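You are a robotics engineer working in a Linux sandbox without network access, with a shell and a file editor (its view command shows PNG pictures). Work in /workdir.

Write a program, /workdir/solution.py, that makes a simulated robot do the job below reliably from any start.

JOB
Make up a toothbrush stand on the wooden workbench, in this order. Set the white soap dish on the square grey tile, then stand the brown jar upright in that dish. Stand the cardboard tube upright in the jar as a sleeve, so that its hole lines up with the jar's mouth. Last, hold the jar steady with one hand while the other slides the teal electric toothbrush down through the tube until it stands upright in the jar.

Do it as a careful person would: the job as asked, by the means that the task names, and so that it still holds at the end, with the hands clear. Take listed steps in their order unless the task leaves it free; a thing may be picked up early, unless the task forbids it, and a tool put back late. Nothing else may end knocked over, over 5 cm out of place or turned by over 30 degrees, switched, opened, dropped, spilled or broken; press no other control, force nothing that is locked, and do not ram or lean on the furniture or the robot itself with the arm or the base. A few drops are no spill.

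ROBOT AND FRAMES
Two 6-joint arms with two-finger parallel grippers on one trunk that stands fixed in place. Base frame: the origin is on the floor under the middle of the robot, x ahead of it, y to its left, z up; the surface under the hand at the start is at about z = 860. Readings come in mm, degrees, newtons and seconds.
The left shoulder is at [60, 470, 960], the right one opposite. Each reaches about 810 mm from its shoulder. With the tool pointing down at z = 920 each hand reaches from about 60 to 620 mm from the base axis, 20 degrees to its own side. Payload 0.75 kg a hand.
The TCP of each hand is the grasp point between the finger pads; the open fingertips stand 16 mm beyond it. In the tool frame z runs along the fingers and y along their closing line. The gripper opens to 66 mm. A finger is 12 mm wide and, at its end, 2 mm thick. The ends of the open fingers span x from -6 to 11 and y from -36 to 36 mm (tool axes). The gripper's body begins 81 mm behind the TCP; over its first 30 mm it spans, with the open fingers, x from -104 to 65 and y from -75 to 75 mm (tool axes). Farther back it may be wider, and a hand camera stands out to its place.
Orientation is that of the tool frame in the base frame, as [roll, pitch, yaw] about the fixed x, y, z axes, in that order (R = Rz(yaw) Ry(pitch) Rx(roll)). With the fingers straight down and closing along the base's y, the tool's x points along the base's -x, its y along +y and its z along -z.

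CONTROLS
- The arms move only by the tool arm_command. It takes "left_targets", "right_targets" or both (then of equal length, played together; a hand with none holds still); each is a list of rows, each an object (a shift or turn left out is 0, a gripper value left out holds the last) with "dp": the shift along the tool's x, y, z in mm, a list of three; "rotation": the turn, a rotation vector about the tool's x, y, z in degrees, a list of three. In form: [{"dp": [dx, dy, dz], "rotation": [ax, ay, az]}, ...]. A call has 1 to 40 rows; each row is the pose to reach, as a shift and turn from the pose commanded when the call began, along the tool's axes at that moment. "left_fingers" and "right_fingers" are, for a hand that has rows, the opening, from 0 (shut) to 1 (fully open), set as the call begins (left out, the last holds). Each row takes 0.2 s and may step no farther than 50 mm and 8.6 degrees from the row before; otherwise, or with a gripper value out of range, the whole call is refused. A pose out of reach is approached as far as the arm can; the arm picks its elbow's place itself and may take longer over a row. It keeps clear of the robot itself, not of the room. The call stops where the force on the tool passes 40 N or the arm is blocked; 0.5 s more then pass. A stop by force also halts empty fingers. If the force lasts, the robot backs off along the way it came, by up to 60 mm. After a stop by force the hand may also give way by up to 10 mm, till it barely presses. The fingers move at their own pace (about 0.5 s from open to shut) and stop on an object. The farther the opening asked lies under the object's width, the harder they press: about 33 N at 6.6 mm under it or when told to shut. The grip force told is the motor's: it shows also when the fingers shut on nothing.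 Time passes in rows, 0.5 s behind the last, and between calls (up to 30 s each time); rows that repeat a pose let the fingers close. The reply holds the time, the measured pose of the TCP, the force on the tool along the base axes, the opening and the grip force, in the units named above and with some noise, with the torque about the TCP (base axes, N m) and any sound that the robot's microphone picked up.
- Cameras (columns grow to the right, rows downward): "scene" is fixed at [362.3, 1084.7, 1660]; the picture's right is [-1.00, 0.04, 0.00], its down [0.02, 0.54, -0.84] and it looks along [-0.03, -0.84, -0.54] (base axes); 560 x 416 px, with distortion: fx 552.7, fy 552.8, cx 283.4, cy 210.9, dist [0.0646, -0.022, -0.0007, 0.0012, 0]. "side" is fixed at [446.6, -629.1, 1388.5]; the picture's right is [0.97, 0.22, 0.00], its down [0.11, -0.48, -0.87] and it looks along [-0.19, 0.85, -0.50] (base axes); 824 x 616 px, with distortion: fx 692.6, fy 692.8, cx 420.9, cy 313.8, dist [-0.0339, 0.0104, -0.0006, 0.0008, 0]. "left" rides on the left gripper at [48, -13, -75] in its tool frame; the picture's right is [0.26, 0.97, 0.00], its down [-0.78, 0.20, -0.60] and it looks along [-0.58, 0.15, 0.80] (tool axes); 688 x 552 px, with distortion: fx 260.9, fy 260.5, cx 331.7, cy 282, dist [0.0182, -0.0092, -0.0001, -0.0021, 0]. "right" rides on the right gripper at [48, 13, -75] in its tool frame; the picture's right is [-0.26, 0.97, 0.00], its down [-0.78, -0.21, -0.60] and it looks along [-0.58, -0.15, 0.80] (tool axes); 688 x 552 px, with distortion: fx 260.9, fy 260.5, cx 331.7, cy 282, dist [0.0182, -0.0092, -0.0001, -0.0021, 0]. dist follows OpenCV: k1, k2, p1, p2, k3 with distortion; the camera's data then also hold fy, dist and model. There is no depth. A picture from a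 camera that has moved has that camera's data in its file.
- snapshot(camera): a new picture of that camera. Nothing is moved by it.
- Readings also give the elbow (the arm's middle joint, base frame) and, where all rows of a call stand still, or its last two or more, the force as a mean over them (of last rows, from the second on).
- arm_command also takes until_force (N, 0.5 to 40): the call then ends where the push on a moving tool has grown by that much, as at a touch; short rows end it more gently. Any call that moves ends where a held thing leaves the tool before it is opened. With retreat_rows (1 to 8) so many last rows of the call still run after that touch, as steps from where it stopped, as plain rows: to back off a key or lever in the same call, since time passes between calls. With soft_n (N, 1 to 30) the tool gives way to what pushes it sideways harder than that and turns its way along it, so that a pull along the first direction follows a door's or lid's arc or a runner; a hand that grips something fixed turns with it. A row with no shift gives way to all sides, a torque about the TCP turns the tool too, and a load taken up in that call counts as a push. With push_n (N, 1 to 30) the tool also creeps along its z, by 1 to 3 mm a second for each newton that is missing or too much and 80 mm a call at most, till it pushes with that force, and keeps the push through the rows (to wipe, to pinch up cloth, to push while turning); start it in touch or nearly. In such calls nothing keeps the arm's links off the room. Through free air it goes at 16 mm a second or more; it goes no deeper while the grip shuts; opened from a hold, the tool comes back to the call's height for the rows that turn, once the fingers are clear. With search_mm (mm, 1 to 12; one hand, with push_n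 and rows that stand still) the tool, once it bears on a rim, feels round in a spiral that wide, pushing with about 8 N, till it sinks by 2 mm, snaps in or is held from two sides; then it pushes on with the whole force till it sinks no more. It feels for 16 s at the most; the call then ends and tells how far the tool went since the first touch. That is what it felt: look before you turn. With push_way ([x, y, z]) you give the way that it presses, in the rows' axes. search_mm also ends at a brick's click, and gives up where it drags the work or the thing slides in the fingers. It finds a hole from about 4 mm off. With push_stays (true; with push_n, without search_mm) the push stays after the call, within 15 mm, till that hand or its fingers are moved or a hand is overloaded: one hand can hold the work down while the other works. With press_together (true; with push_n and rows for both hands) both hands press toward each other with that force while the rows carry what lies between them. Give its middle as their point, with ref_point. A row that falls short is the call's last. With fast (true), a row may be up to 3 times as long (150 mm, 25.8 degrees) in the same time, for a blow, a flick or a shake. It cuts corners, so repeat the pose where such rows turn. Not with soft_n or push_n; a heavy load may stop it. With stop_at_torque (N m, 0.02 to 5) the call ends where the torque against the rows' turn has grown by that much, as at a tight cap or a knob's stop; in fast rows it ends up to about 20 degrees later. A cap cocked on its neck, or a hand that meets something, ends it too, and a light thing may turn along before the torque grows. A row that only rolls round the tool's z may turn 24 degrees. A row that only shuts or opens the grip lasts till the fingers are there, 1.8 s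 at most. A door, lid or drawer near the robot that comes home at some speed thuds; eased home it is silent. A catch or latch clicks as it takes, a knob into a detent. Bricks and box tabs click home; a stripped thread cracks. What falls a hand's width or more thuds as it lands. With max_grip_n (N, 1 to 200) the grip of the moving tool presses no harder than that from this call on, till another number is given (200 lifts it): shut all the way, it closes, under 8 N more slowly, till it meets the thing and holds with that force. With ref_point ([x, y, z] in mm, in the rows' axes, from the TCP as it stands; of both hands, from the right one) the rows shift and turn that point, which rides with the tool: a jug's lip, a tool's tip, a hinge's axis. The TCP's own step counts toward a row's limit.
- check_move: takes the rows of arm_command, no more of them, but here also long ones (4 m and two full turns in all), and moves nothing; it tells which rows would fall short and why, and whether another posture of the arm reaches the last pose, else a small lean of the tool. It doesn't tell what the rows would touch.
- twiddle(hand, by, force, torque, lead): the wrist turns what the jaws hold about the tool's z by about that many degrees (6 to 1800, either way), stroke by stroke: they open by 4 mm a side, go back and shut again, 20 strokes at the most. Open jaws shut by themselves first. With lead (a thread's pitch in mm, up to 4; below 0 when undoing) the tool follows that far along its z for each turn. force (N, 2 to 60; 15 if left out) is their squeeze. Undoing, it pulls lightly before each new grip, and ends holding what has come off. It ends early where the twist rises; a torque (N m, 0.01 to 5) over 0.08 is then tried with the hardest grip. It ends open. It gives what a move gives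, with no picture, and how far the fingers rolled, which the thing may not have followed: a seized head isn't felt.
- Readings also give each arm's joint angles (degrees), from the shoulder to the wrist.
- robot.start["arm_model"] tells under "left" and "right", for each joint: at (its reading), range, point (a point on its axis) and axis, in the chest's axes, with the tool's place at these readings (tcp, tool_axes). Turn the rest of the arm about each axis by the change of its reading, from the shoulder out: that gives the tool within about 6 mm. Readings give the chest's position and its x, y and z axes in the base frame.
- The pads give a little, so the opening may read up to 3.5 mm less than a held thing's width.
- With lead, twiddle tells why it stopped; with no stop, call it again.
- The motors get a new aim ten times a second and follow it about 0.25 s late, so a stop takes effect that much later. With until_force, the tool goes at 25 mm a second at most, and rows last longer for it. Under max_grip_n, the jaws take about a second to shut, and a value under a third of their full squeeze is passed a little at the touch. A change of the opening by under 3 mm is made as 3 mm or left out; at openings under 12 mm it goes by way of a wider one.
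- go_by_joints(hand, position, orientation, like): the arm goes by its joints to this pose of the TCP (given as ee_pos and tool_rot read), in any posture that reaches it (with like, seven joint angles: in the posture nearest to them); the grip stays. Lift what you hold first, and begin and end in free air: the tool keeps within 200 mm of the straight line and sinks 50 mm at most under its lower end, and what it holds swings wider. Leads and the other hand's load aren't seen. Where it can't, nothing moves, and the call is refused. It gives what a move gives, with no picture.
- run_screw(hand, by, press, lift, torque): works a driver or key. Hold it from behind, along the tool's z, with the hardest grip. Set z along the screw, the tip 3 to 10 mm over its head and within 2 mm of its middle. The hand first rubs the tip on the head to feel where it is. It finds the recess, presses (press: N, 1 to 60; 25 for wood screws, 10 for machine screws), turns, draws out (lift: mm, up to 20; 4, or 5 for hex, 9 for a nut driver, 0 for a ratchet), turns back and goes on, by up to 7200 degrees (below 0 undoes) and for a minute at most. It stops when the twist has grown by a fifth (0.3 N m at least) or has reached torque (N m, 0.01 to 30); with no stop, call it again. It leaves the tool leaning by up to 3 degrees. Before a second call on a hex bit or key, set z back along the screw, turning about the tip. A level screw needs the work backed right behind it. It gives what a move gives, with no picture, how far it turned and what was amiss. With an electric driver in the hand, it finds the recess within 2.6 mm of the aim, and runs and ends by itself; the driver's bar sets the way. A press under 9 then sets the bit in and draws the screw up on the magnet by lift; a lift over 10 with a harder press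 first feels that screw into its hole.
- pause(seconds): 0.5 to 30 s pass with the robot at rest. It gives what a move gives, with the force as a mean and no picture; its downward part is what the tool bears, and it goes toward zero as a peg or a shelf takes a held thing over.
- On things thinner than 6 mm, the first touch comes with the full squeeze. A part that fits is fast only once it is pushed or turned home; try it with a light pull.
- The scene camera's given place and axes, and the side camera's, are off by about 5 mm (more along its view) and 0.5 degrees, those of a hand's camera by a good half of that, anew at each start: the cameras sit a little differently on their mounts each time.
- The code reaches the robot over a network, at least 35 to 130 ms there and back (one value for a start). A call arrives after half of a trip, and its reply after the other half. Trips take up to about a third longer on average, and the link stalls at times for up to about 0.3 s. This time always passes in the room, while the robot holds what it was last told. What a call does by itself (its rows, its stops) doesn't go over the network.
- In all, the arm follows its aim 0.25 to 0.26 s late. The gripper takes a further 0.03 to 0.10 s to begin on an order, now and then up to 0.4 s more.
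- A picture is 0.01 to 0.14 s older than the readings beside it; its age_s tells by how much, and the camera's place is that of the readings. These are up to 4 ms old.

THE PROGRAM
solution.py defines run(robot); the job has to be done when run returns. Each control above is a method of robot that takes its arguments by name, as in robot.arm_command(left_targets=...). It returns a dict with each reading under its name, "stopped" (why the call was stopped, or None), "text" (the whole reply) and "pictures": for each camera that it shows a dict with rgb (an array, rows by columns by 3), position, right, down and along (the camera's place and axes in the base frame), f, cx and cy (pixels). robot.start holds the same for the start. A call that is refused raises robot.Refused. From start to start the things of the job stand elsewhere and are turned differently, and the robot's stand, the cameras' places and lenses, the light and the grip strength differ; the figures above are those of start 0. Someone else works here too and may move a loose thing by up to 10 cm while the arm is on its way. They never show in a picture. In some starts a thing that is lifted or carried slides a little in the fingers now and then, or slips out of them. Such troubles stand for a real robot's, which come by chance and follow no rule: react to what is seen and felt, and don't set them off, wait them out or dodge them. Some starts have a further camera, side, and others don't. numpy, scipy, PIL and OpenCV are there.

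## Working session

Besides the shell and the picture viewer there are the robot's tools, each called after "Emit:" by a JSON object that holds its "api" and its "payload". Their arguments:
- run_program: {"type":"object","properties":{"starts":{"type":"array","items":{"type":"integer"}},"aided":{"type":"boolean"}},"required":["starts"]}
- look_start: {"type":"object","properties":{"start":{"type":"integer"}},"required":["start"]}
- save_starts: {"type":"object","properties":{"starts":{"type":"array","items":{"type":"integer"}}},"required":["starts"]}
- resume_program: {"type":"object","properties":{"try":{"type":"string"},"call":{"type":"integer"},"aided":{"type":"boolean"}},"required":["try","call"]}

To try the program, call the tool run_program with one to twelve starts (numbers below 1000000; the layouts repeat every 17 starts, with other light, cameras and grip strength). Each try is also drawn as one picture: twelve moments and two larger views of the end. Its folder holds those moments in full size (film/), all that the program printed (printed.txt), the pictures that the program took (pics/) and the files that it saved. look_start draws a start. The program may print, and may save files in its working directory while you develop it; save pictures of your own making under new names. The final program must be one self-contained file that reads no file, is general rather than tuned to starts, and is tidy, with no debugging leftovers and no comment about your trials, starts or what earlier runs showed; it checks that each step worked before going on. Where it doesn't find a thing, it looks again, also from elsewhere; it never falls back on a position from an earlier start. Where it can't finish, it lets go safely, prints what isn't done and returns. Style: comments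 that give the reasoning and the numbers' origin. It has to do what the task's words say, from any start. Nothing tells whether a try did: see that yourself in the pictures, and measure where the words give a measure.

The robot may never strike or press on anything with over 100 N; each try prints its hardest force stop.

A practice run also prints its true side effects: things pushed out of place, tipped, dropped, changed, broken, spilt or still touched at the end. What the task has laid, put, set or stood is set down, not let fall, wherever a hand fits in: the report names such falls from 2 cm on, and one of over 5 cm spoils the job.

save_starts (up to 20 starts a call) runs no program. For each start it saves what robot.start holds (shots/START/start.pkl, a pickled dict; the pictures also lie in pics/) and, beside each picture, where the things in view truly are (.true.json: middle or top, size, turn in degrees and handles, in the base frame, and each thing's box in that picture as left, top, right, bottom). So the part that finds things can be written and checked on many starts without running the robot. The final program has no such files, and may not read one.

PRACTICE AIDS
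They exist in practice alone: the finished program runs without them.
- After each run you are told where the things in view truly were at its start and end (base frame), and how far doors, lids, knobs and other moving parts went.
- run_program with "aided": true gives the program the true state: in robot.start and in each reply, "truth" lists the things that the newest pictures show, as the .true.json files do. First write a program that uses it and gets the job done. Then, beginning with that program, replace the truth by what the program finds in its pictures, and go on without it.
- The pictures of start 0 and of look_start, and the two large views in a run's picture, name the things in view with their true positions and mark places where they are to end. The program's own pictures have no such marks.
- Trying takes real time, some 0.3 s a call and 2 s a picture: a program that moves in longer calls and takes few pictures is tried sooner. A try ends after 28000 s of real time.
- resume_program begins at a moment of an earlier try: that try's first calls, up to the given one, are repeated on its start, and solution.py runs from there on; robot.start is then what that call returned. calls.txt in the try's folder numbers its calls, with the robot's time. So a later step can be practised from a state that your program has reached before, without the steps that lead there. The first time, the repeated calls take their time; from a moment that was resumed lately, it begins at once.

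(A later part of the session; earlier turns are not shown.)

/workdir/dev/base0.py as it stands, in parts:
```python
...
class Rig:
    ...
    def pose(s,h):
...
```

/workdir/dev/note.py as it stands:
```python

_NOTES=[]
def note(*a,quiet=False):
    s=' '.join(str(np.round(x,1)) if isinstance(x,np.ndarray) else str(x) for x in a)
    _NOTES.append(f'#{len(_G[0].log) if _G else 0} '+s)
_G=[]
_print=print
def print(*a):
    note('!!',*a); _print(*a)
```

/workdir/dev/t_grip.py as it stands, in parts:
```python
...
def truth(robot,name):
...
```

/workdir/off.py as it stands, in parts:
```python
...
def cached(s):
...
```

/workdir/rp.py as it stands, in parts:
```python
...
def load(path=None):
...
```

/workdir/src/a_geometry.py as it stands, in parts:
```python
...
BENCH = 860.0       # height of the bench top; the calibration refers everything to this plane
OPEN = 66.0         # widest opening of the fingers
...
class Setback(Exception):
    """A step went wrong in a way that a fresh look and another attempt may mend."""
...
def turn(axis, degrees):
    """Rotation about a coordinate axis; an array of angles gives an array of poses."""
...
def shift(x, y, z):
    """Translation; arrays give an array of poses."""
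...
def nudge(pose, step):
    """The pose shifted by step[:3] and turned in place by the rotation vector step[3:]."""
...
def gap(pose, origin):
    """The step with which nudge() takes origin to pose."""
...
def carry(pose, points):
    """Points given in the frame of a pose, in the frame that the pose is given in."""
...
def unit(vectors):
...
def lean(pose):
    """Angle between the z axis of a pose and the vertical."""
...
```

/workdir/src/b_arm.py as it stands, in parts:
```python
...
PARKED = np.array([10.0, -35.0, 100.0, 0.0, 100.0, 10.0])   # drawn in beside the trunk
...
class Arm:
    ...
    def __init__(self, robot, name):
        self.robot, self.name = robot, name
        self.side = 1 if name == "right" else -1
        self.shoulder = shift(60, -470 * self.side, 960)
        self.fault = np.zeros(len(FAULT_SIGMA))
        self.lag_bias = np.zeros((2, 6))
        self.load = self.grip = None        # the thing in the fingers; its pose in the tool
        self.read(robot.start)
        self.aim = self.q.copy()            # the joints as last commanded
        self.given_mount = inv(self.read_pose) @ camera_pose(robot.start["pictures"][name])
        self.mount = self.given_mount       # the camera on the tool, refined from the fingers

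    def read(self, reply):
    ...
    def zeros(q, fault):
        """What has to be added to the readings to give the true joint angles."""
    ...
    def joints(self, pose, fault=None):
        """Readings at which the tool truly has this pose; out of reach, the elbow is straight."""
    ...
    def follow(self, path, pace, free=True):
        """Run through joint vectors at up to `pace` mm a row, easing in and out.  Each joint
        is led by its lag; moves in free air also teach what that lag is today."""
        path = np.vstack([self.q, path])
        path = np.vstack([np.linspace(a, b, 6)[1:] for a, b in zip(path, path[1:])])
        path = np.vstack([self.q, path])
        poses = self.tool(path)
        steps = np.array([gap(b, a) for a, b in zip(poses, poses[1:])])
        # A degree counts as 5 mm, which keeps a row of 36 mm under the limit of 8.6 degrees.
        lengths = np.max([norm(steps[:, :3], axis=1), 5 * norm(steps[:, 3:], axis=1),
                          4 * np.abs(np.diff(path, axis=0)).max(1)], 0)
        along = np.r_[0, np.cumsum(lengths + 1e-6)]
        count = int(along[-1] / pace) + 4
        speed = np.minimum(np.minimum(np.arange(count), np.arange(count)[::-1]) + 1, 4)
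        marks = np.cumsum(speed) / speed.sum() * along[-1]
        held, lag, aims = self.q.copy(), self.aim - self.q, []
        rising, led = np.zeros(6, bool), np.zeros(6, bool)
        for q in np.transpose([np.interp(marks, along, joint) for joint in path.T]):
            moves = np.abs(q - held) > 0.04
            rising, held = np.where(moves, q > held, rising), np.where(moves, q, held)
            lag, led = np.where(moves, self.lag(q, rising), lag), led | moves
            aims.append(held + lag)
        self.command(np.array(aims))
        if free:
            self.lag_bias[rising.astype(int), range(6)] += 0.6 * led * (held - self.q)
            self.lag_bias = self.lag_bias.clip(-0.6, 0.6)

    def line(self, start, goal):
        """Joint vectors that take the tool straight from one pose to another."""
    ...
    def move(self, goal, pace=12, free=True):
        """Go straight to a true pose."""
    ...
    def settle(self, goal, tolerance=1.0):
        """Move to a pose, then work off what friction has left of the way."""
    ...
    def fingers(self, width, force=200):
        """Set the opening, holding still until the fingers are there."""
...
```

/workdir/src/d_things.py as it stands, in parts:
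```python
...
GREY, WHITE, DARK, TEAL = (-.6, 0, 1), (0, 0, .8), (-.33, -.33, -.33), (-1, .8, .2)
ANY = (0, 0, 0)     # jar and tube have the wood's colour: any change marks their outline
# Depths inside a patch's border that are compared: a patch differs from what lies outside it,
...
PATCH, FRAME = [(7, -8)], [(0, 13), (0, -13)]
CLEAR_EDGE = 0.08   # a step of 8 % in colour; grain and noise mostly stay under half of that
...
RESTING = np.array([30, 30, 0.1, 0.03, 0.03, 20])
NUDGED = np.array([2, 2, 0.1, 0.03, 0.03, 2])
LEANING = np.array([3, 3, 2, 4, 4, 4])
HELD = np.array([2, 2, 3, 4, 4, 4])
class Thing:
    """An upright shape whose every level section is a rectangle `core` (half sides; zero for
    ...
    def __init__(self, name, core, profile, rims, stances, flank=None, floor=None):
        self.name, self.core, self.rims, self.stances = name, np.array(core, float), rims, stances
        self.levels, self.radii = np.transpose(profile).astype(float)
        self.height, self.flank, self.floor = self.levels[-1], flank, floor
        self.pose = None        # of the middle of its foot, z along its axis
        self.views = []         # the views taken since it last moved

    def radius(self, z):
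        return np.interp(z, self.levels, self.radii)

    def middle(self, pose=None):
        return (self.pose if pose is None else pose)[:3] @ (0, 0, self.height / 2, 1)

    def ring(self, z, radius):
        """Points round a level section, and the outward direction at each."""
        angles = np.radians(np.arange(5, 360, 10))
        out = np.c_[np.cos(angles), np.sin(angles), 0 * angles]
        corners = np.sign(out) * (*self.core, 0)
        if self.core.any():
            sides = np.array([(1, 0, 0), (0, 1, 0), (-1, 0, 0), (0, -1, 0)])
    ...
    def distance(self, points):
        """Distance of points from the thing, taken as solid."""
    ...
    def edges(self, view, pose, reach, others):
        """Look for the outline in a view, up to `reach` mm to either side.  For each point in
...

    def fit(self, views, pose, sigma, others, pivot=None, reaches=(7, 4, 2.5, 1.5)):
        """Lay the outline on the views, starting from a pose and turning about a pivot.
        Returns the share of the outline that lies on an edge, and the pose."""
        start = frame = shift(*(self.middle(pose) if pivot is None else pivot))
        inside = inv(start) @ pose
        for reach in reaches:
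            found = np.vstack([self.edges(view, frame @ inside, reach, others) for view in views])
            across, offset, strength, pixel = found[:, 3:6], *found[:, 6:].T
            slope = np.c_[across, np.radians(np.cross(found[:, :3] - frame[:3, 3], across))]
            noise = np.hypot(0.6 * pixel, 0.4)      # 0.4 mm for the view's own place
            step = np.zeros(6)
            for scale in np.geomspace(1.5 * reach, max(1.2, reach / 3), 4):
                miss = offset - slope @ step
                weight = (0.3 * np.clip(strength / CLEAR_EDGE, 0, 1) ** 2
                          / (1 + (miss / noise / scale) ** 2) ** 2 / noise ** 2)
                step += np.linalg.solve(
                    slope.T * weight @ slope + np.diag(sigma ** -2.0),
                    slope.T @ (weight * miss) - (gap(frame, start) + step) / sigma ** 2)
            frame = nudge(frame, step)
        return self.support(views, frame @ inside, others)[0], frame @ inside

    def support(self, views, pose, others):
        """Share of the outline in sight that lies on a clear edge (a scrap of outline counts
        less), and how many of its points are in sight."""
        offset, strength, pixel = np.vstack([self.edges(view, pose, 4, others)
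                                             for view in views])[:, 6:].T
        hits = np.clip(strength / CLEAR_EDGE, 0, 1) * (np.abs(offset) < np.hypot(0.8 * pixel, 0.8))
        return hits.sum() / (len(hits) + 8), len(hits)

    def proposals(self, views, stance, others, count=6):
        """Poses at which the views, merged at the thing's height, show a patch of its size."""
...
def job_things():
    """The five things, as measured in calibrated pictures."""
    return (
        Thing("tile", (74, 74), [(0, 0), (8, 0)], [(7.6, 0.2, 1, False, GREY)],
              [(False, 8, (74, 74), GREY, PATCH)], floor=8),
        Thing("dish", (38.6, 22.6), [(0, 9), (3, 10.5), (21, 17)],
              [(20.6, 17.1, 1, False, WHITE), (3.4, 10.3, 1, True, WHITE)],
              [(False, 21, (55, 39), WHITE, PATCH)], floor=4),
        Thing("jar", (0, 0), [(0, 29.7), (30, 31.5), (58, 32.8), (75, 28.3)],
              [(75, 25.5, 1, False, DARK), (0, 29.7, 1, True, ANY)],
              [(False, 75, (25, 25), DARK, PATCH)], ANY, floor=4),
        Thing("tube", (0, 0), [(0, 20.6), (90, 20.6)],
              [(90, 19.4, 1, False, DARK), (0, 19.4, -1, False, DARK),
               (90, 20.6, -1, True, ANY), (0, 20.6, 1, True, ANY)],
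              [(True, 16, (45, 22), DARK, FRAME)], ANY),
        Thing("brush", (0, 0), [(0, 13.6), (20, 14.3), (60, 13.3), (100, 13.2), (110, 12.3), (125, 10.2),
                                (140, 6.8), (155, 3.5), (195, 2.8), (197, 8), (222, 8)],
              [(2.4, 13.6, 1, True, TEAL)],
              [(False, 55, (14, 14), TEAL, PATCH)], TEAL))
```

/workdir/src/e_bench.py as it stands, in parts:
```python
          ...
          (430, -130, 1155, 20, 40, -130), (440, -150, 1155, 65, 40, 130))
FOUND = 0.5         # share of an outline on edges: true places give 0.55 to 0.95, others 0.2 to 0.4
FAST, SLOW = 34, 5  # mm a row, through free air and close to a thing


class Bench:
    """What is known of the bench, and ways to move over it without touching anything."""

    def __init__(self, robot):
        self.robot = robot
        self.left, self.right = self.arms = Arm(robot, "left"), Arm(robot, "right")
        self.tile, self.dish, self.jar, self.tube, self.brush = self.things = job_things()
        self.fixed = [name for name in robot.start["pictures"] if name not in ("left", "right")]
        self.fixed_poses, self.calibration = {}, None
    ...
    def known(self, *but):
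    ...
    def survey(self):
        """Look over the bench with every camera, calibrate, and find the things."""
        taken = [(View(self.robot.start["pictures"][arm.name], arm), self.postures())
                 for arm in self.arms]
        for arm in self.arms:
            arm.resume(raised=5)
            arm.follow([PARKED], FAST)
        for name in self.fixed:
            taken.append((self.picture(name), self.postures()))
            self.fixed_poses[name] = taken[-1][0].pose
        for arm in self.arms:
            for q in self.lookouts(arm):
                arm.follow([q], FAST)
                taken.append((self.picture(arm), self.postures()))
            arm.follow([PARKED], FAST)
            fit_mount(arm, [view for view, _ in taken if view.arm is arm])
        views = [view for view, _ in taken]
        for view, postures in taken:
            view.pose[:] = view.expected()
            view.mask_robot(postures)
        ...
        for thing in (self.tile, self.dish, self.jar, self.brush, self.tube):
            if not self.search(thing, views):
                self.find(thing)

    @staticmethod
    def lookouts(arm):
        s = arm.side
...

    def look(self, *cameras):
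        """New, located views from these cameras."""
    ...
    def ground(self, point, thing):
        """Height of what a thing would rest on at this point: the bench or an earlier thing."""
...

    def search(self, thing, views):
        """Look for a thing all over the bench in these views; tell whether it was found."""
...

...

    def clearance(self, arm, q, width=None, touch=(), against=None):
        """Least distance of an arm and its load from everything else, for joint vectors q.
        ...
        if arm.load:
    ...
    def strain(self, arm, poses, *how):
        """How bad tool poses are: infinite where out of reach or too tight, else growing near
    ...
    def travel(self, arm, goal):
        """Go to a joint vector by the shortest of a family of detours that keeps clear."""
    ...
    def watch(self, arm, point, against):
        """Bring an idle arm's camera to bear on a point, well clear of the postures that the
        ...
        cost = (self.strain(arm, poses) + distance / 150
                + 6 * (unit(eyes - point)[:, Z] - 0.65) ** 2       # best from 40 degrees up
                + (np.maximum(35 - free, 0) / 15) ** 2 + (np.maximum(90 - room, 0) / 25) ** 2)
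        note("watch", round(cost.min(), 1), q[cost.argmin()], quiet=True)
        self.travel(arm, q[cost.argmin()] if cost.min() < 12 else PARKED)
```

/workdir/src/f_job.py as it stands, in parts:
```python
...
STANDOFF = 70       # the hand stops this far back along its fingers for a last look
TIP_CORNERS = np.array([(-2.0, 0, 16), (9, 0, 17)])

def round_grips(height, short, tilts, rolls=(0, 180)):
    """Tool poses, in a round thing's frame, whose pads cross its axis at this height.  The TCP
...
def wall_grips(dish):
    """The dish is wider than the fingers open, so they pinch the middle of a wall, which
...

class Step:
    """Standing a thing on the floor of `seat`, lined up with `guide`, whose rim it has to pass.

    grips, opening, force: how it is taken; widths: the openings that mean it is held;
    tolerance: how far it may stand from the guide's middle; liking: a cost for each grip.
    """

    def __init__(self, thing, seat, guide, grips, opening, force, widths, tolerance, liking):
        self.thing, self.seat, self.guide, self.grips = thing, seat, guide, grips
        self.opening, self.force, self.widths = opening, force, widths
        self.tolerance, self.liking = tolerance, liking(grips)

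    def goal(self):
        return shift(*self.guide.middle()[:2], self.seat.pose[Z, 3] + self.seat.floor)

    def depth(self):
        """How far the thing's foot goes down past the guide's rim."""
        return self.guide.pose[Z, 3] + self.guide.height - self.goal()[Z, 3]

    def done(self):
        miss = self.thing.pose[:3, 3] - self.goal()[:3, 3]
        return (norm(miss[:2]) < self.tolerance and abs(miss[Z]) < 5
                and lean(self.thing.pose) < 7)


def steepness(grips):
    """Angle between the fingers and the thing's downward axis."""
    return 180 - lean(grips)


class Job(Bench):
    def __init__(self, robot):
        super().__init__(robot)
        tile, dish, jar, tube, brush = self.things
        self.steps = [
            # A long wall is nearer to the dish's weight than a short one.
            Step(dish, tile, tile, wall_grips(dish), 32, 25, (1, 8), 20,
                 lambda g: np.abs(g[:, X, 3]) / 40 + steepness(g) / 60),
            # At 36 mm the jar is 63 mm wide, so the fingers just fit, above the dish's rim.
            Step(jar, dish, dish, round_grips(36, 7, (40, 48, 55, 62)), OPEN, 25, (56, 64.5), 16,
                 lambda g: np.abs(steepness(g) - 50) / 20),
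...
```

View /tmp/a.png

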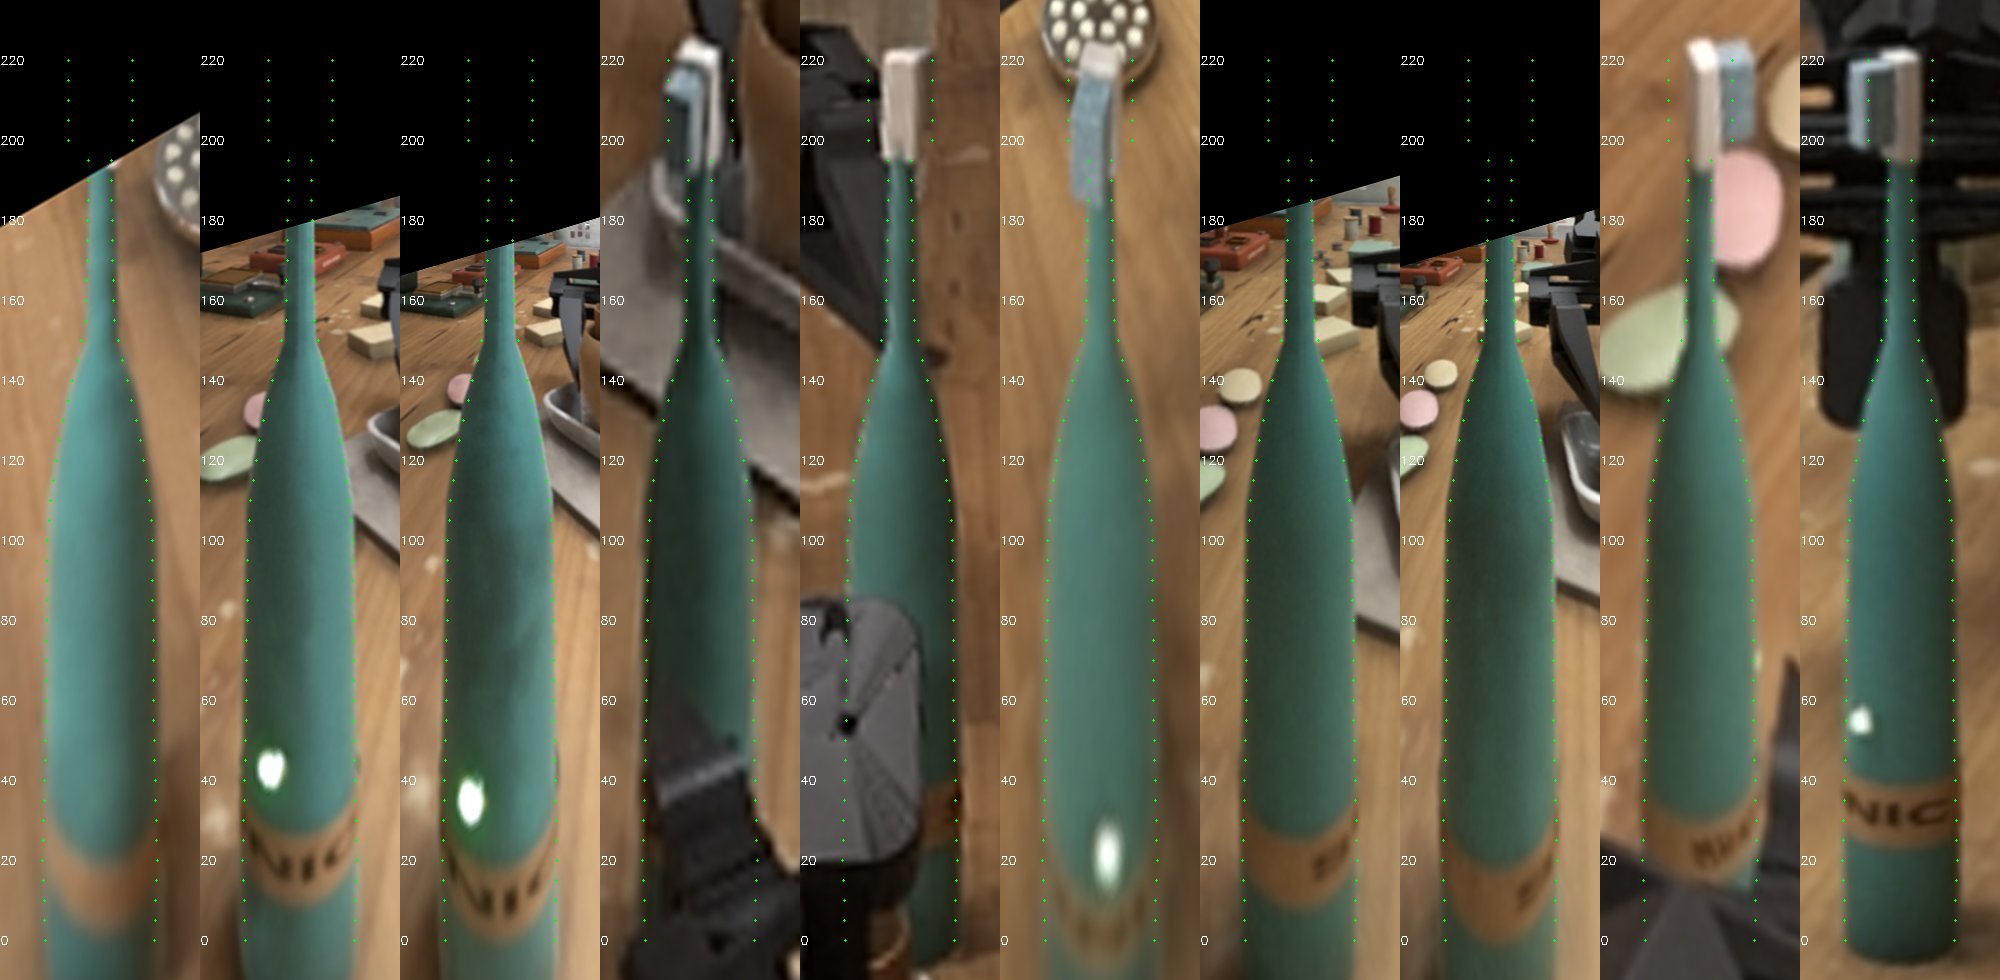

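```bash
cd /workdir && cp -r src /tmp/src_v1 && python - <<'E'
import re
def sub(f,a,b):
    s=open(f).read(); assert s.count(a)==1,(f,a,s.count(a)); open(f,'w').write(s.replace(a,b))
f='src/d_things.py'
s=open(f).read()
a=s.index('    def fit(self'); b=s.index('    def support(self')
s=s[:a]+'''    def fit(self, views, pose, sigma, others, pivot=None, reaches=(7, 4, 2.5, 1.5)):
        """Lay the outline on the views, starting from a pose and turning about a pivot.
        Returns the share of the outline that lies on an edge, and the pose."""
        start = frame = shift(*(self.middle(pose) if pivot is None else pivot))
        inside = inv(start) @ pose
        # Facets and blur make a thing look some 0.5 mm wider or narrower.  Each view may swell
        # and taper the outline by that much, or the width would be taken for distance.
        sigma = np.r_[sigma, [0.5] * 2 * len(views)]
        for reach in reaches:
            found = [self.edges(view, frame @ inside, reach, others) for view in views]
            source = np.repeat(np.eye(len(views)), [len(rows) for rows in found], axis=0)
            points, across, rest = np.split(np.vstack(found), (3, 6), axis=1)
            offset, strength, pixel = rest.T
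            level = 2 * carry(inv(frame @ inside), points)[:, Z:] / self.height - 1
            slope = np.c_[across, np.radians(np.cross(points - frame[:3, 3], across)),
                          source, source * level]
            noise = np.hypot(0.6 * pixel, 0.4)      # 0.4 mm for the view's own place
            so_far, step = np.pad(gap(frame, start), (0, 2 * len(views))), np.zeros(len(sigma))
            for scale in np.geomspace(1.5 * reach, max(1.2, reach / 3), 4):
                miss = offset - slope @ step
                weight = (0.3 * np.clip(strength / CLEAR_EDGE, 0, 1) ** 2
                          / (1 + (miss / noise / scale) ** 2) ** 2 / noise ** 2)
                step += np.linalg.solve(slope.T * weight @ slope + np.diag(sigma ** -2.0),
                                        slope.T @ (weight * miss) - (so_far + step) / sigma ** 2)
            frame = nudge(frame, step[:6])
        return self.support(views, frame @ inside, others)[0], frame @ inside

'''+s[b:]
s=s.replace('''        Thing("brush", (0, 0), [(0, 13.6), (20, 14.3), (60, 13.3), (100, 13.2), (110, 12.3), (125, 10.2),
                                (140, 6.8), (155, 3.5), (195, 2.8), (197, 8), (222, 8)],
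              [(2.4, 13.6, 1, True, TEAL)],''','''        Thing("brush", (0, 0),
              [(0, 13.9), (40, 14.2), (60, 13.7), (100, 13.4), (110, 12.7), (125, 10.6),
               (140, 6.8), (150, 3.6), (195, 3), (197, 8), (222, 8)],
              [(2.4, 13.6, 1, True, TEAL), (27, 14.3, 1, True, LABEL), (44, 14.3, 1, True, TEAL),
               (27, 14.3, -1, True, TEAL), (44, 14.3, -1, True, LABEL)],''')
s=s.replace('''ANY = (0, 0, 0) ''','''LABEL = (1, -.8, -.2)   # the brush's orange band, against its teal
ANY = (0, 0, 0) ''')
open(f,'w').write(s)
E
cat t16.py; cat > t23.py <<'E'
from off import *
b=job_things()[4]
res={}
for s in (0,2,20,22,26,29):
    arms,V,T=cached(s); t=T['brush']
    sh,p=b.fit(V,shift(*t['centre'][:2],BENCH),RESTING,[],reaches=(10,6,3.5,2)); print(s,round(sh,2),p[:3,3],t['centre'])
    for v in V:
        e=b.edges(v,p,4,[]); e=e[(e[:,7]>.08)&(e[:,8]<1.6)]
        for r in e:
            z=r[2]-p[2,3]; rim=abs(r[5])>.35 and min(abs(z-np.array([2.4,27,44])))<.01
            k=('rim',round(z)) if rim else ('fl',int(z//12)*12)
            res.setdefault(k,[]).append(r[6]*(np.sign(r[5])/max(abs(r[5]),.3) if rim else 1))
for k in sorted(res): print(k,len(res[k]),round(np.median(res[k]),2),round(np.std(res[k]),2),end=' | ')
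E
python t23.py
```

```text
# shape residuals
from off import *
P=pickle.load(open('cache/poses.pkl','rb')); D={}
for s in P:
  arms,V,T=cached(s); things=job_things()
  for th,p in zip(things,P[s]): th.pose=p
  for th in things:
    rims,fl=th.rims,th.flank
    for k in list(range(len(rims)))+['f']*(fl is not None):
        th.rims,th.flank=([rims[k]],None) if k!='f' else ([],fl)
        for v in V:
            e=th.edges(v,th.pose,3.5,[o for o in things if o is not th]); e=e[e[:,7]>.05]
            if not len(e): continue
            l=carry(inv(th.pose),e[:,:3]); m=e[:,3:6]@th.pose[:3,:3]; rad=l[:,:2]-np.clip(l[:,:2],-th.core+1e-3,th.core-1e-3) if th.core.any() else l[:,:2]
            D.setdefault((th.name,k),[]).append(np.c_[(unit(rad)*m[:,:2]).sum(1),m[:,2],e[:,6],l[:,2],e[:,8]])
for k,d in D.items():
    d=np.vstack(d)
    if k[1]=='f': print(k,[(int(z),float(np.median(d[abs(d[:,3]-z)<5,2]).round(1))) for z in np.unique(d[:,3].round())[::2]]); continue
    w=np.ones(len(d))
    for i in range(10):
        x=np.linalg.solve(d[:,:2].T*w@d[:,:2]+np.eye(2)*.01,d[:,:2].T@(w*d[:,2])); r=d[:,2]-d[:,:2]@x; w=1/(1+(r/.7)**2)**2
    print(k,len(d),'dr,dz',x,'mad',np.median(abs(r)).round(2))
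0 0.84 [455.43 354.57 860.06] [455.0, 355.0, 971.0]
2 0.77 [491.43 442.72 860.04] [497.0, 443.0, 971.0]
20 0.84 [483.36 255.78 860.1 ] [486.0, 255.0, 971.0]
22 0.85 [470.26 289.33 860.07] [470.0, 290.0, 971.0]
26 0.8 [451.6  288.78 860.05] [452.0, 288.0, 971.0]
29 0.79 [460.49 365.09 860.06] [466.0, 359.0, 971.0]
('fl', 0) 313 0.2 0.77 | ('fl', 12) 145 0.6 1.34 | ('fl', 24) 284 -0.8 1.21 | ('fl', 36) 381 -0.6 0.73 | ('fl', 48) 188 -0.2 0.62 | ('fl', 60) 190 -0.2 0.51 | ('fl', 72) 182 -0.4 0.45 | ('fl', 84) 182 -0.4 0.45 | ('fl', 96) 183 -0.4 0.52 | ('fl', 108) 183 -0.2 0.56 | ('fl', 120) 181 -0.2 0.52 | ('fl', 132) 176 0.0 0.54 | ('fl', 144) 165 0.0 0.53 | ('fl', 156) 162 0.0 0.45 | ('fl', 168) 162 -0.2 0.39 | ('fl', 180) 161 -0.2 0.47 | ('rim', 2) 302 -0.38 1.09 | ('rim', 27) 311 1.79 1.18 | ('rim', 44) 312 1.78 0.9 | 
```

```bash
cd /workdir && python - <<'E'
def sub(f,a,b):
    s=open(f).read(); assert s.count(a)==1,(f,a,s.count(a)); open(f,'w').write(s.replace(a,b))
f='src/d_things.py'
sub(f,'''[(0, 13.9), (40, 14.2), (60, 13.7), (100, 13.4), (110, 12.7), (125, 10.6),
               (140, 6.8), (150, 3.6), (195, 3), (197, 8), (222, 8)],
              [(2.4, 13.6, 1, True, TEAL), (27, 14.3, 1, True, LABEL), (44, 14.3, 1, True, TEAL),
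               (27, 14.3, -1, True, TEAL), (44, 14.3, -1, True, LABEL)],''','''[(0, 13.9), (40, 14), (60, 13.5), (100, 13.2), (110, 12.5), (125, 10.4),
               (140, 6.8), (150, 3.6), (195, 2.9), (197, 8), (222, 8)],
              [(2, 13.6, 1, True, TEAL), (29, 14.2, 1, True, LABEL), (46, 14.2, 1, True, TEAL),
               (29, 14.2, -1, True, TEAL), (46, 14.2, -1, True, LABEL)],''')
sub(f,'''[(False, 55, (14, 14), TEAL, PATCH)], TEAL))''','''[(False, 75, (14, 14), TEAL, PATCH), (True, 14, (65, 13), TEAL, [(0, -13)])], TEAL))'''.replace('False, 75','False, 55'))
sub(f,'''        self.views = []         # the views taken since it last moved
''','''        self.views = []         # the views taken since it last moved
        self.missing = True     # whether it has to be searched for
''')
sub(f,'''    def middle(self, pose=None):
        return (self.pose if pose is None else pose)[:3] @ (0, 0, self.height / 2, 1)
''','''    def middle(self, pose=None):
        return (self.pose if pose is None else pose)[:3] @ (0, 0, self.height / 2, 1)

    def top(self):
        return self.pose[:3] @ (0, 0, self.height, 1)

    def seen(self, pose, views):
        self.pose, self.views, self.missing = pose, list(views), False
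''')
sub(f,'''LEANING = np.array([3, 3, 2, 4, 4, 4])''','''LEANING = np.array([5, 5, 2, 4, 4, 4])''')

f='src/b_arm.py'
sub(f,'''        held, lag, aims = self.q.copy(), self.aim - self.q, []
''','''        # A lead beyond any friction is the arm pressing on something; that is given up.
        lag = np.clip(self.aim - self.q, self.lag(self.q, False) - 0.2, self.lag(self.q, True) + 0.2)
        held, aims = self.q.copy(), []
''')

f='src/e_bench.py'
sub(f,'''            if not self.search(thing, views):
                self.find(thing)

    @staticmethod''','''            self.search(thing, views)

    @staticmethod''')
s=open(f).read()
a=s.index('    def search(self'); b=s.index('    def clearance(self')
s=s[:a]+'''    def search(self, thing, views, enough=FOUND):
        """Look for a thing all over the bench in these views; tell whether it was found."""
        others, wide = self.known(thing), (10, 6, 3.5, 2)
        poses = [pose for stance in thing.stances for pose in thing.proposals(views, stance, others)]
        fits = [thing.fit(views, shift(0, 0, self.ground(thing.middle(pose), thing) - BENCH) @ pose,
                          RESTING, others, reaches=wide) for pose in poses]
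        share, pose = max(fits, key=lambda fit: fit[0])
        # It may also lie partly on something, or lean where it was.  A fit that is free to tilt
        # has to be clearly the better one.
        for start in [pose] + [thing.pose] * (thing.pose is not None):
            tilted = thing.fit(views, start, LEANING, others, reaches=wide)
            if tilted[0] > share + 0.08:
                share, pose = tilted
        note("search", thing.name, np.sort([f[0] for f in fits])[::-1][:3] * 100, round(share, 2), thing.middle(pose), int(lean(pose)), _T(thing))
        if share > enough:
            thing.seen(pose, views)
        return share > enough

    def find(self, thing):
        """Search for a thing in fresh views, from more and more places."""
        views = []
        for arm in self.arms:
            if arm.idle():
                self.travel(arm, PARKED)
        views = self.look(*self.arms, *self.fixed)
        for arm in self.arms:
            if self.search(thing, views, SURE):
                return
            if arm.idle():
                for q in self.lookouts(arm)[:3]:
                    if self.clearance(arm, q) > 25:
                        self.travel(arm, q)
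                        views += self.look(arm)
                self.travel(arm, PARKED)
        if not self.search(thing, views):
            raise Setback(f"the {thing.name} is nowhere to be seen")

    def review(self, views, *needed):
        """Check the resting things against new views, and refine the place of those needed
        next.  One that should show and doesn't has been moved, and is searched for."""
        for thing in self.known(*(arm.load for arm in self.arms)):
            others = self.known(thing)
            before, in_sight = thing.support(views, thing.pose, others)
            if thing.missing or in_sight < (25 if thing in needed else 60):
                continue
            share, pose = thing.fit(views, thing.pose, NUDGED, others)
            if thing in needed or share < .5: note("review", thing.name, round(before, 2), round(share, 2), in_sight, gap(pose, thing.pose)[:2])
            if share < 0.35:
                if not self.search(thing, views, SURE) and (thing in needed or share < 0.22):
                    thing.missing = True
                    raise Setback(f"the {thing.name} is not where it was")
            elif before < 0.7 * share and share > FOUND:
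                thing.seen(pose, views)
            elif thing in needed:
                views_since = thing.views[-10:] + views
                thing.seen(thing.fit(views_since, thing.pose, NUDGED, others, reaches=(3, 1.5))[1],
                           views_since)

'''+s[b:]
s=s.replace('''        views = []
        for arm in self.arms:
            if arm.idle():''','''        for arm in self.arms:
            if arm.idle():''')
s=s.replace('''FOUND = 0.5         # share of an outline on edges: true places give 0.55 to 0.95, others 0.2 to 0.4
''','''# Share of an outline that lies on edges: true places give 0.55 to 0.95, others up to 0.5.
FOUND, SURE = 0.5, 0.6
''')
s=s.replace('''                + 6 * (unit(eyes - point)[:, Z] - 0.65) ** 2       # best from 40 degrees up
''','''                + 6 * (unit(eyes - point)[:, Z] - 0.65) ** 2       # best from 40 degrees up
                + end_on(eyes - point, self.other(arm).tool(against[-1]))
''')
s=s.replace('''class Bench:''','''def end_on(sight, tool):
    """A held thing swings about the fingers' closing line, which shows only to a camera that
    looks along that line.  This is the cost of looking across it instead."""
    along = (unit(sight * (1, 1, 0)) * tool[..., :3, Y]).sum(-1)
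    return 3 * (1 - along ** 2) ** 2


class Bench:''')
open(f,'w').write(s)
f='src/b_arm.py'
sub(f,'''        self.load = self.grip = None        # the thing in the fingers; its pose in the tool
''','''        self.load = self.grip = None        # the thing in the fingers; its pose in the tool
        self.steadying = False              # whether the fingers hold a thing where it stands
''')
sub(f,'''    @staticmethod
    def zeros(''','''    def idle(self):
        return not (self.load or self.steadying)

    @staticmethod
    def zeros(''')
E
cat >> dev/note.py <<'E'
def _T(thing):
    return ('T', _G[0].truth.get(thing.name)) if _G and _G[0].truth else ''
E
python - <<'E'
f='/workdir/src/f_job.py'
s=open(f).read()
a=s.index('class Step:')
s=s[:a]+'''class Step:
    """Standing a thing on the floor of `seat`, lined up with `guide`, whose rim it has to pass.

    grips, opening, force: how it is taken; widths: the openings that mean a good grip;
    tolerance: how far it may stand from the guide's middle; liking: a cost for each grip.
    """

    def __init__(self, thing, seat, guide, grips, opening, force, widths, tolerance, liking):
        self.thing, self.seat, self.guide, self.grips = thing, seat, guide, grips
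        self.opening, self.force, self.widths = opening, force, widths
        self.tolerance, self.liking = tolerance, liking(grips)

    def __str__(self):
        return f"the {self.thing.name} {'in' if self.depth() > 1 else 'on'} the {self.guide.name}"

    def goal(self):
        return shift(*self.guide.top()[:2], self.seat.pose[Z, 3] + self.seat.floor)

    def depth(self):
        """How far the thing's foot goes down past the guide's rim."""
        return self.guide.height - self.seat.floor

    def done(self):
        if self.thing.missing or self.guide.missing or self.seat.missing:
            return False
        miss = self.thing.pose[:3, 3] - self.goal()[:3, 3]
        return (norm(miss[:2]) < self.tolerance and abs(miss[Z]) < 5
                and lean(self.thing.pose) < 8)


def steepness(grips):
    """Angle between the fingers and the thing's downward axis."""
    return 180 - lean(grips)


class Job(Bench):
    def __init__(self, robot):
        super().__init__(robot)
        tile, dish, jar, tube, brush = self.things
        self.steps = [
            # A long wall is nearer to the dish's weight than a short one.
            Step(dish, tile, tile, wall_grips(dish), 32, 25, (1, 8), 20,
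                 lambda g: np.abs(g[:, X, 3]) / 40 + steepness(g) / 60),
            # At 36 mm the jar is 63 mm wide, so the fingers just fit, above the dish's rim.
            Step(jar, dish, dish, round_grips(36, 7, (40, 48, 55, 62)), OPEN, 25, (56, 64.5), 16,
                 lambda g: np.abs(steepness(g) - 50) / 20),
            # Only the top 19 mm of the tube stay above the jar.  Card wants a light grip.
            Step(tube, jar, jar, round_grips(82, 9, (35, 45, 55, 65)), 62, 5, (33, 44), 8,
                 lambda g: np.abs(steepness(g) - 50) / 20),
            # The brush is held just above where the tube ends, the camera looking down it.
            Step(brush, jar, tube, round_grips(105, 7, (55, 62, 70)), 60, 25, (17, 30), 10,
                 lambda g: 3.0 * (g[:, Z, X] < 0))]
        self.origin = None      # where the thing in hand was taken from

    def step_of(self, thing):
        return next(step for step in self.steps if step.thing is thing)

    def plan(self, step):
        """Choose the arm and the grip that serve best for both taking and setting down.
        Gives them and the arm's postures at the thing, over the goal and at the goal."""
        thing, best = step.thing, (np.inf,)
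        # Both ends of the tube are alike, so either may become its foot.
        poses = [thing.pose] + [thing.pose @ shift(0, 0, thing.height) @ turn(Y, 180)] * (
            thing is self.tube)
        for arm, pose in itertools.product(self.arms, poses):
            taking = pose @ step.grips
            # The fingers have to point down and to close about level.
            usable = (taking[:, Z, Z] < -0.3) & (np.abs(taking[:, Z, Y]) < (
                0.4 if lean(pose) < 45 else 0.08))
            cost = step.liking + np.where(usable, 0, np.inf)
            for approach in (taking, taking @ shift(0, 0, -STANDOFF), shift(0, 0, 25) @ taking):
                cost += self.strain(arm, approach, step.opening, (thing,))
            for k in np.argsort(cost)[:40]:
                if cost[k] >= best[0]:
                    break
                setting, extra = self.setting(arm, step, step.grips[k])
                q = arm.joints(np.array([taking[k], shift(0, 0, step.depth() + 15) @ setting, setting]))
                total = cost[k] + extra + np.abs(q[1] - q[0])[3:].sum() / 300
                if total < best[0]:
                    best = total, arm, pose, step.grips[k], q
        if len(best) == 1:
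            raise Setback(f"no grip on the {thing.name} is within reach")
        note("plan", thing.name, round(best[0], 1), best[1].name, int(steepness(best[3])), best[4][[0, 2]].round().astype(int).tolist())
        thing.pose = best[2]
        return best[1], best[3], best[4]

    def setting(self, arm, step, grip):
        """The best tool pose for standing the thing at its goal, turned any way, and its cost."""
        poses = step.goal() @ turn(Z, np.arange(0, 360, 10)) @ grip
        touch = (step.thing, *self.things[:self.things.index(step.thing)])
        cost = sum(self.strain(arm, way, np.mean(step.widths), touch) for way in
                   (poses, shift(0, 0, step.depth() + 20) @ poses, poses @ shift(0, 0, -STANDOFF)))
        if arm.load:
            cost += np.abs(arm.joints(poses) - arm.q)[:, 3:].sum(1) / 300
        other = self.other(arm)
        if step.thing is self.brush:
            # The other hand will come to the jar from about its own shoulder's side.
            eye = other.tool() @ other.mount if other.steadying else other.shoulder
            cost += end_on(eye[:3, 3] - step.goal()[:3, 3], poses)
        return poses[cost.argmin()], cost.min()

    def grasp(self, arm, thing, grip, step, force):
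        """Go to a thing, look once more from close by, and close the fingers on it."""
        planned = thing.pose
        self.travel(arm, arm.joints(planned @ grip @ shift(0, 0, -STANDOFF)))
        if abs(arm.width - step.opening) > 3:
            arm.fingers(step.opening)
        for back in (27, 0):
            self.review(self.look(arm, *([self.other(arm), *self.fixed] if back else [])), thing)
            if norm(gap(thing.pose, planned)[:3]) > 12 or lean(inv(planned) @ thing.pose) > 12:
                raise Setback(f"the {thing.name} has been moved")
            # A round thing's turn about its axis means nothing, so the planned one is kept.
            if not thing.core.any():
                spin = gap(inv(planned) @ thing.pose, np.eye(4))[5]
                thing.pose = thing.pose @ turn(Z, -spin)
            goal = thing.pose @ grip @ shift(0, 0, -back)
            if back:
                arm.settle(goal, 0.7)
            else:
                arm.move(goal, 3)
                if norm(gap(goal, arm.tool())[:3]) > 1.5:
                    arm.move(goal, 3, free=False)
        note("at", thing.name, gap(arm.tool(), goal)[:3], thing.middle(), _T(thing))
        arm.fingers(0, force)
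        thing.views = []        # the fingers have drawn it to their middle
        if not step.widths[0] < arm.width < step.widths[1]:
            raise Setback(f"the fingers closed to {arm.width} mm, not on the {thing.name}")

    def fetch(self, arm, step, grip):
        """Take the step's thing and lift it a little."""
        self.grasp(arm, step.thing, grip, step, step.force)
        self.origin = step.thing.pose
        arm.load, arm.grip = step.thing, inv(grip)
        arm.move(shift(0, 0, 20) @ arm.tool(), SLOW)
        self.inspect_load(arm)

    def inspect_load(self, arm):
        """Measure how the thing lies in the fingers, where it may have slid down or swung.
        Returns the views taken."""
        thing, tool = arm.load, arm.tool()
        if arm.width < EMPTY:
            raise Setback(f"the {thing.name} has slipped out of the fingers")
        views, pads = self.look(arm, self.other(arm), *self.fixed), tool @ shift(3, 0, 8)
        best = (0, None)
        for k, (slide, swing) in enumerate(SLIPS):
            start = shift(0, 0, -slide) @ pads @ turn(Y, swing) @ inv(pads) @ tool @ arm.grip
            share, pose = thing.fit(views, start, HELD, self.known(thing), pads[:3, 3])
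            # The grip as last known is given up only for a clearly better fit.
            if share > best[0] + 0.03:
                best = share, pose
            if best[0] > 0.8 or (k > 4 and best[0] > SURE):
                break
        note("load", thing.name, arm.width, round(best[0], 2), gap(best[1], tool @ arm.grip), thing.middle(best[1]), _T(thing))
        if best[0] < 0.35:
            raise Setback(f"the {thing.name} can't be made out in the fingers")
        thing.pose, arm.grip = best[1], inv(tool) @ best[1]
        return views

    def line_up(self, arm, step):
        """Bring the thing upright over its goal, 10 mm above the rim, correcting by sight."""
        thing = step.thing
        for _ in range(6):
            seated, cost = self.setting(arm, step, inv(arm.grip))
            if not np.isfinite(cost):
                raise Setback(f"the {thing.name} can't be brought to the {step.guide.name}")
            hover = shift(0, 0, step.depth() + 10) @ seated
            if norm(gap(hover, arm.tool())[:3]) > 15:
                self.travel(arm, arm.joints(shift(0, 0, 10) @ hover))
            arm.settle(hover)
            self.review(self.inspect_load(arm), step.guide)
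            miss = thing.pose[:3, 3] - step.goal()[:3, 3]
            note("miss", miss[:2], round(lean(thing.pose), 1), step.guide.middle(), _T(step.guide))
            if norm(miss[:2]) < 2.5 and lean(thing.pose) < 2.5:
                return
        raise Setback(f"the {thing.name} doesn't line up with the {step.guide.name}")

    def lower(self, arm, step):
        """Slide the lined-up thing down onto its seat and let go.  The joints are so soft
        (0.6 N for each mm) that a catch shows as a stalled hand long before it does harm."""
        thing, depth = step.thing, step.depth()
        place = step.goal() @ turn(Z, np.degrees(np.arctan2(thing.pose[Y, X], thing.pose[X, X])))

        def sink(height, pace):
            goal = shift(0, 0, height) @ place @ inv(arm.grip)
            arm.move(goal, pace, free=False)
            note("down", thing.name, round(height, 1), gap(arm.tool(), goal)[:3], arm.width)
            stall = gap(arm.tool(), goal)[Z]
            if stall > 5 and height + stall > 14:
                raise Setback(f"the {thing.name} catches in the {step.guide.name}")

        arm.settle(shift(0, 0, depth + 6) @ place @ inv(arm.grip), 0.8)
        if depth > 40:
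            sink(depth - 14, 3)
            self.inspect_load(arm)
            if thing.pose[Z, 3] - place[Z, 3] > depth - 6 or lean(thing.pose) > 5:
                raise Setback(f"the {thing.name} catches on the rim of the {step.guide.name}")
            sink(depth / 2, SLOW)
        # 1 mm beyond the seat makes a light touch, unless the fingers would meet the rim first.
        spare = carry(inv(arm.grip), TIP_CORNERS)[:, Z].min() - depth
        stop = max(-1.0, 2.5 - spare)
        if stop > 15:
            raise Setback(f"the {thing.name} sits too high in the fingers")
        sink(stop + 7, SLOW)
        sink(stop, 2)
        self.release(arm)
        thing.pose = place

    def release(self, arm):
        """Stop pressing, open the fingers and draw them back."""
        opening = self.step_of(arm.load).opening if arm.load else OPEN if arm.width > 15 else 32
        arm.move(arm.tool(), free=False)
        arm.load, arm.steadying = None, False
        arm.fingers(opening)
        arm.move(arm.tool() @ shift(0, 0, -STANDOFF), 6)

    def inspect(self, *things):
        """Measure how things stand that have just been set down or held."""
        views = self.look(*self.arms, *self.fixed)
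        for thing in things:
            expected, others = thing.pose, self.known(thing)
            share, pose = thing.fit(views, expected, LEANING, others)
            note("stands", thing.name, round(share, 2), gap(pose, expected), thing.middle(pose), _T(thing))
            if share < 0.4:
                thing.missing = True
                continue
            if lean(pose) < 3 and abs(pose[Z, 3] - expected[Z, 3]) < 3:
                # It stands flat on its seat, which is known better than the pictures tell it.
                flat = shift(*(thing.middle(pose) - thing.middle(expected)) * (1, 1, 0)) @ expected
                pose = thing.fit(views, flat, NUDGED, others)[1]
            thing.seen(pose, views)

    def steady(self, arm, step):
        """Hold the jar where it stands.  The hand comes in low and flat, with its camera
        beneath, which leaves the space over the tube to the brush."""
        other = self.other(arm)
        seated = shift(0, 0, -step.depth() - 10) @ other.tool()
        against = [other.q, *other.joints(np.array([seated, seated @ shift(0, 0, -STANDOFF)]))]
        grips = round_grips(38, 8, (58, 63, 68), (0,))
        poses = self.jar.pose @ grips
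        cost = end_on(poses[:, :3, Z], seated) / 2 + sum(
            self.strain(arm, poses @ shift(0, 0, -back), OPEN, (self.jar, self.tube, self.dish),
                        against) for back in (0, STANDOFF))
        if not np.isfinite(cost.min()):
            raise Setback("the jar can't be reached to steady it")
        note("steady", round(cost.min(), 1), int(steepness(grips[cost.argmin()])), arm.joints(poses[cost.argmin()]), round(end_on(poses[cost.argmin(), :3, Z], seated), 1))
        self.grasp(arm, self.jar, grips[cost.argmin()], self.step_of(self.jar), 12)
        arm.steadying, self.tube.views = True, []

    def perform(self, step):
        """Carry out a step, or what is left of it if the thing is still in hand."""
        arm = next((arm for arm in self.arms if arm.load), None)
        if not arm:
            arm, grip, postures = self.plan(step)
            self.watch(self.other(arm), step.guide.top(), postures)
            self.fetch(arm, step, grip)
        other = self.other(arm)
        self.line_up(arm, step)
        if step.thing is self.brush and not other.steadying:
            self.steady(other, step)
            self.line_up(arm, step)
        self.lower(arm, step)
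        if other.steadying:
            self.release(other)
            self.inspect(self.jar, self.tube, self.brush)
        else:
            self.inspect(step.thing)
        for arm in self.arms:
            self.travel(arm, PARKED)
        self.review(self.look(*self.arms, *self.fixed))

    def put_back(self, arm):
        """Return the thing in hand to where it was taken from."""
        place = self.origin @ inv(arm.grip)
        self.travel(arm, arm.joints(shift(0, 0, 20) @ place))
        arm.move(place, 3, free=False)
        thing = arm.load
        self.release(arm)
        thing.pose, thing.missing = self.origin, True

    def recover(self, keep):
        """After a setback, get the hands into free air.  A thing that is still held is lifted
        clear; it is kept for another go, or else put back to be gripped anew."""
        for arm in self.arms:
            if arm.load and arm.width < EMPTY:
                arm.load.pose, arm.load.missing, arm.load = None, True, None
                arm.move(shift(0, 0, 30) @ arm.tool() @ shift(0, 0, -30), 8)
            elif arm.load:
                guide = self.step_of(arm.load).guide
                if guide.distance(arm.load.pose[None, :3, 3])[0] < 12:
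                    rise = guide.top()[Z] + 15 - arm.load.pose[Z, 3]
                    arm.move(shift(0, 0, rise) @ arm.tool(), SLOW)
                if not keep:
                    self.put_back(arm)
        for arm in self.arms:
            if arm.steadying and not self.other(arm).load or (
                    arm.idle() and self.clearance(arm, arm.q) < 15):
                self.release(arm)

    def work(self):
        """Do the first step that isn't done, until there is none."""
        self.survey()
        troubled, setbacks = False, 0
        while setbacks < PATIENCE:
            try:
                if troubled:
                    self.recover(keep=setbacks % 3 > 0)
                troubled = False
                for thing in self.things:
                    if thing.missing:
                        self.find(thing)
                held = [self.step_of(arm.load) for arm in self.arms if arm.load]
                step = next(iter(held + [step for step in self.steps if not step.done()]), None)
                if step is None:
                    return
                self.perform(step)
                if not step.done():
                    raise Setback(f"{step} doesn't look right")
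            except Setback as setback:
                print("Setback:", setback)
                troubled, setbacks = True, setbacks + 1


def run(robot):
    job = Job(robot)
    try:
        job.work()
    except robot.Refused as refusal:
        print("A call was refused:", refusal)
    undone = [step.thing.name for step in job.steps if not step.done()]
    try:
        job.recover(keep=False)
    except (Setback, robot.Refused) as trouble:
        print("The hands could not be cleared:", trouble)
    print("Not in place: " + ", ".join(undone) if undone else "The toothbrush stand is made up.")
'''
s=s.replace('''TIP_CORNERS =''','''EMPTY = 1.0         # an opening under this holds nothing; the dish's wall reads 3 mm
PATIENCE = 10       # setbacks before giving up
# Slides (mm) and swings (degrees) from which a held thing's outline is fitted, likeliest first.
SLIPS = ((0, 0), (7, 0), (14, 0), (0, 10), (0, -10), (-8, 0), (22, 0), (32, 0), (44, 0), (0, 22),
         (0, -22), (0, 38), (0, -38), (14, 12), (14, -12))
TIP_CORNERS =''')
s=s.replace("        return self.guide.height - self.seat.floor\n","        return self.guide.height - self.seat.floor * (self.guide is self.seat)\n")
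open(f,'w').write(s)
E
cat t18.py; ./mk.sh
```

```text
# planner on all layouts, from the true places
from off import *
import util
note=lambda *a,**k:print('  ',*a); import off; off.note=note
for s in range(17):
    st,T=util.shot(s)
    class R: start=st
    j=Job(R)
    for a in j.arms: a.q=PARKED.copy()
    for th in j.things:
        t=T[NAMES[th.name]]; th.pose=shift(*t['centre'][:2],860)@turn(Z,t['yaw'])
    j.tube.pose=shift(*T[NAMES['tube']]['centre'][:2],880.6)@shift(-45,0,0)@turn(Y,90)
    out=[]; t0=time.time(); off.note=lambda *a,**k:out.append(f"{a[1]} {a[2]} {a[3][0]} {a[4]}" if a[0]=='plan' else f"hold {a[1]} {a[2]}")
    for step in j.steps:
        try:
            arm,g,q=j.plan(step,j.arms)
            if step.thing is j.brush:
                o=j.other(arm); j.grasp=lambda a,th,g,*x:setattr(a,'q',a.joints(th.pose@g)); j.steady(o,q); arm,g,q=j.plan(step,[arm])
            step.thing.pose=arm.tool(q[2])@inv(g)
        except Setback as e: out.append(str(e)); step.thing.pose=step.goal()
    print(s,' | '.join(out),round(time.time()-t0))
```

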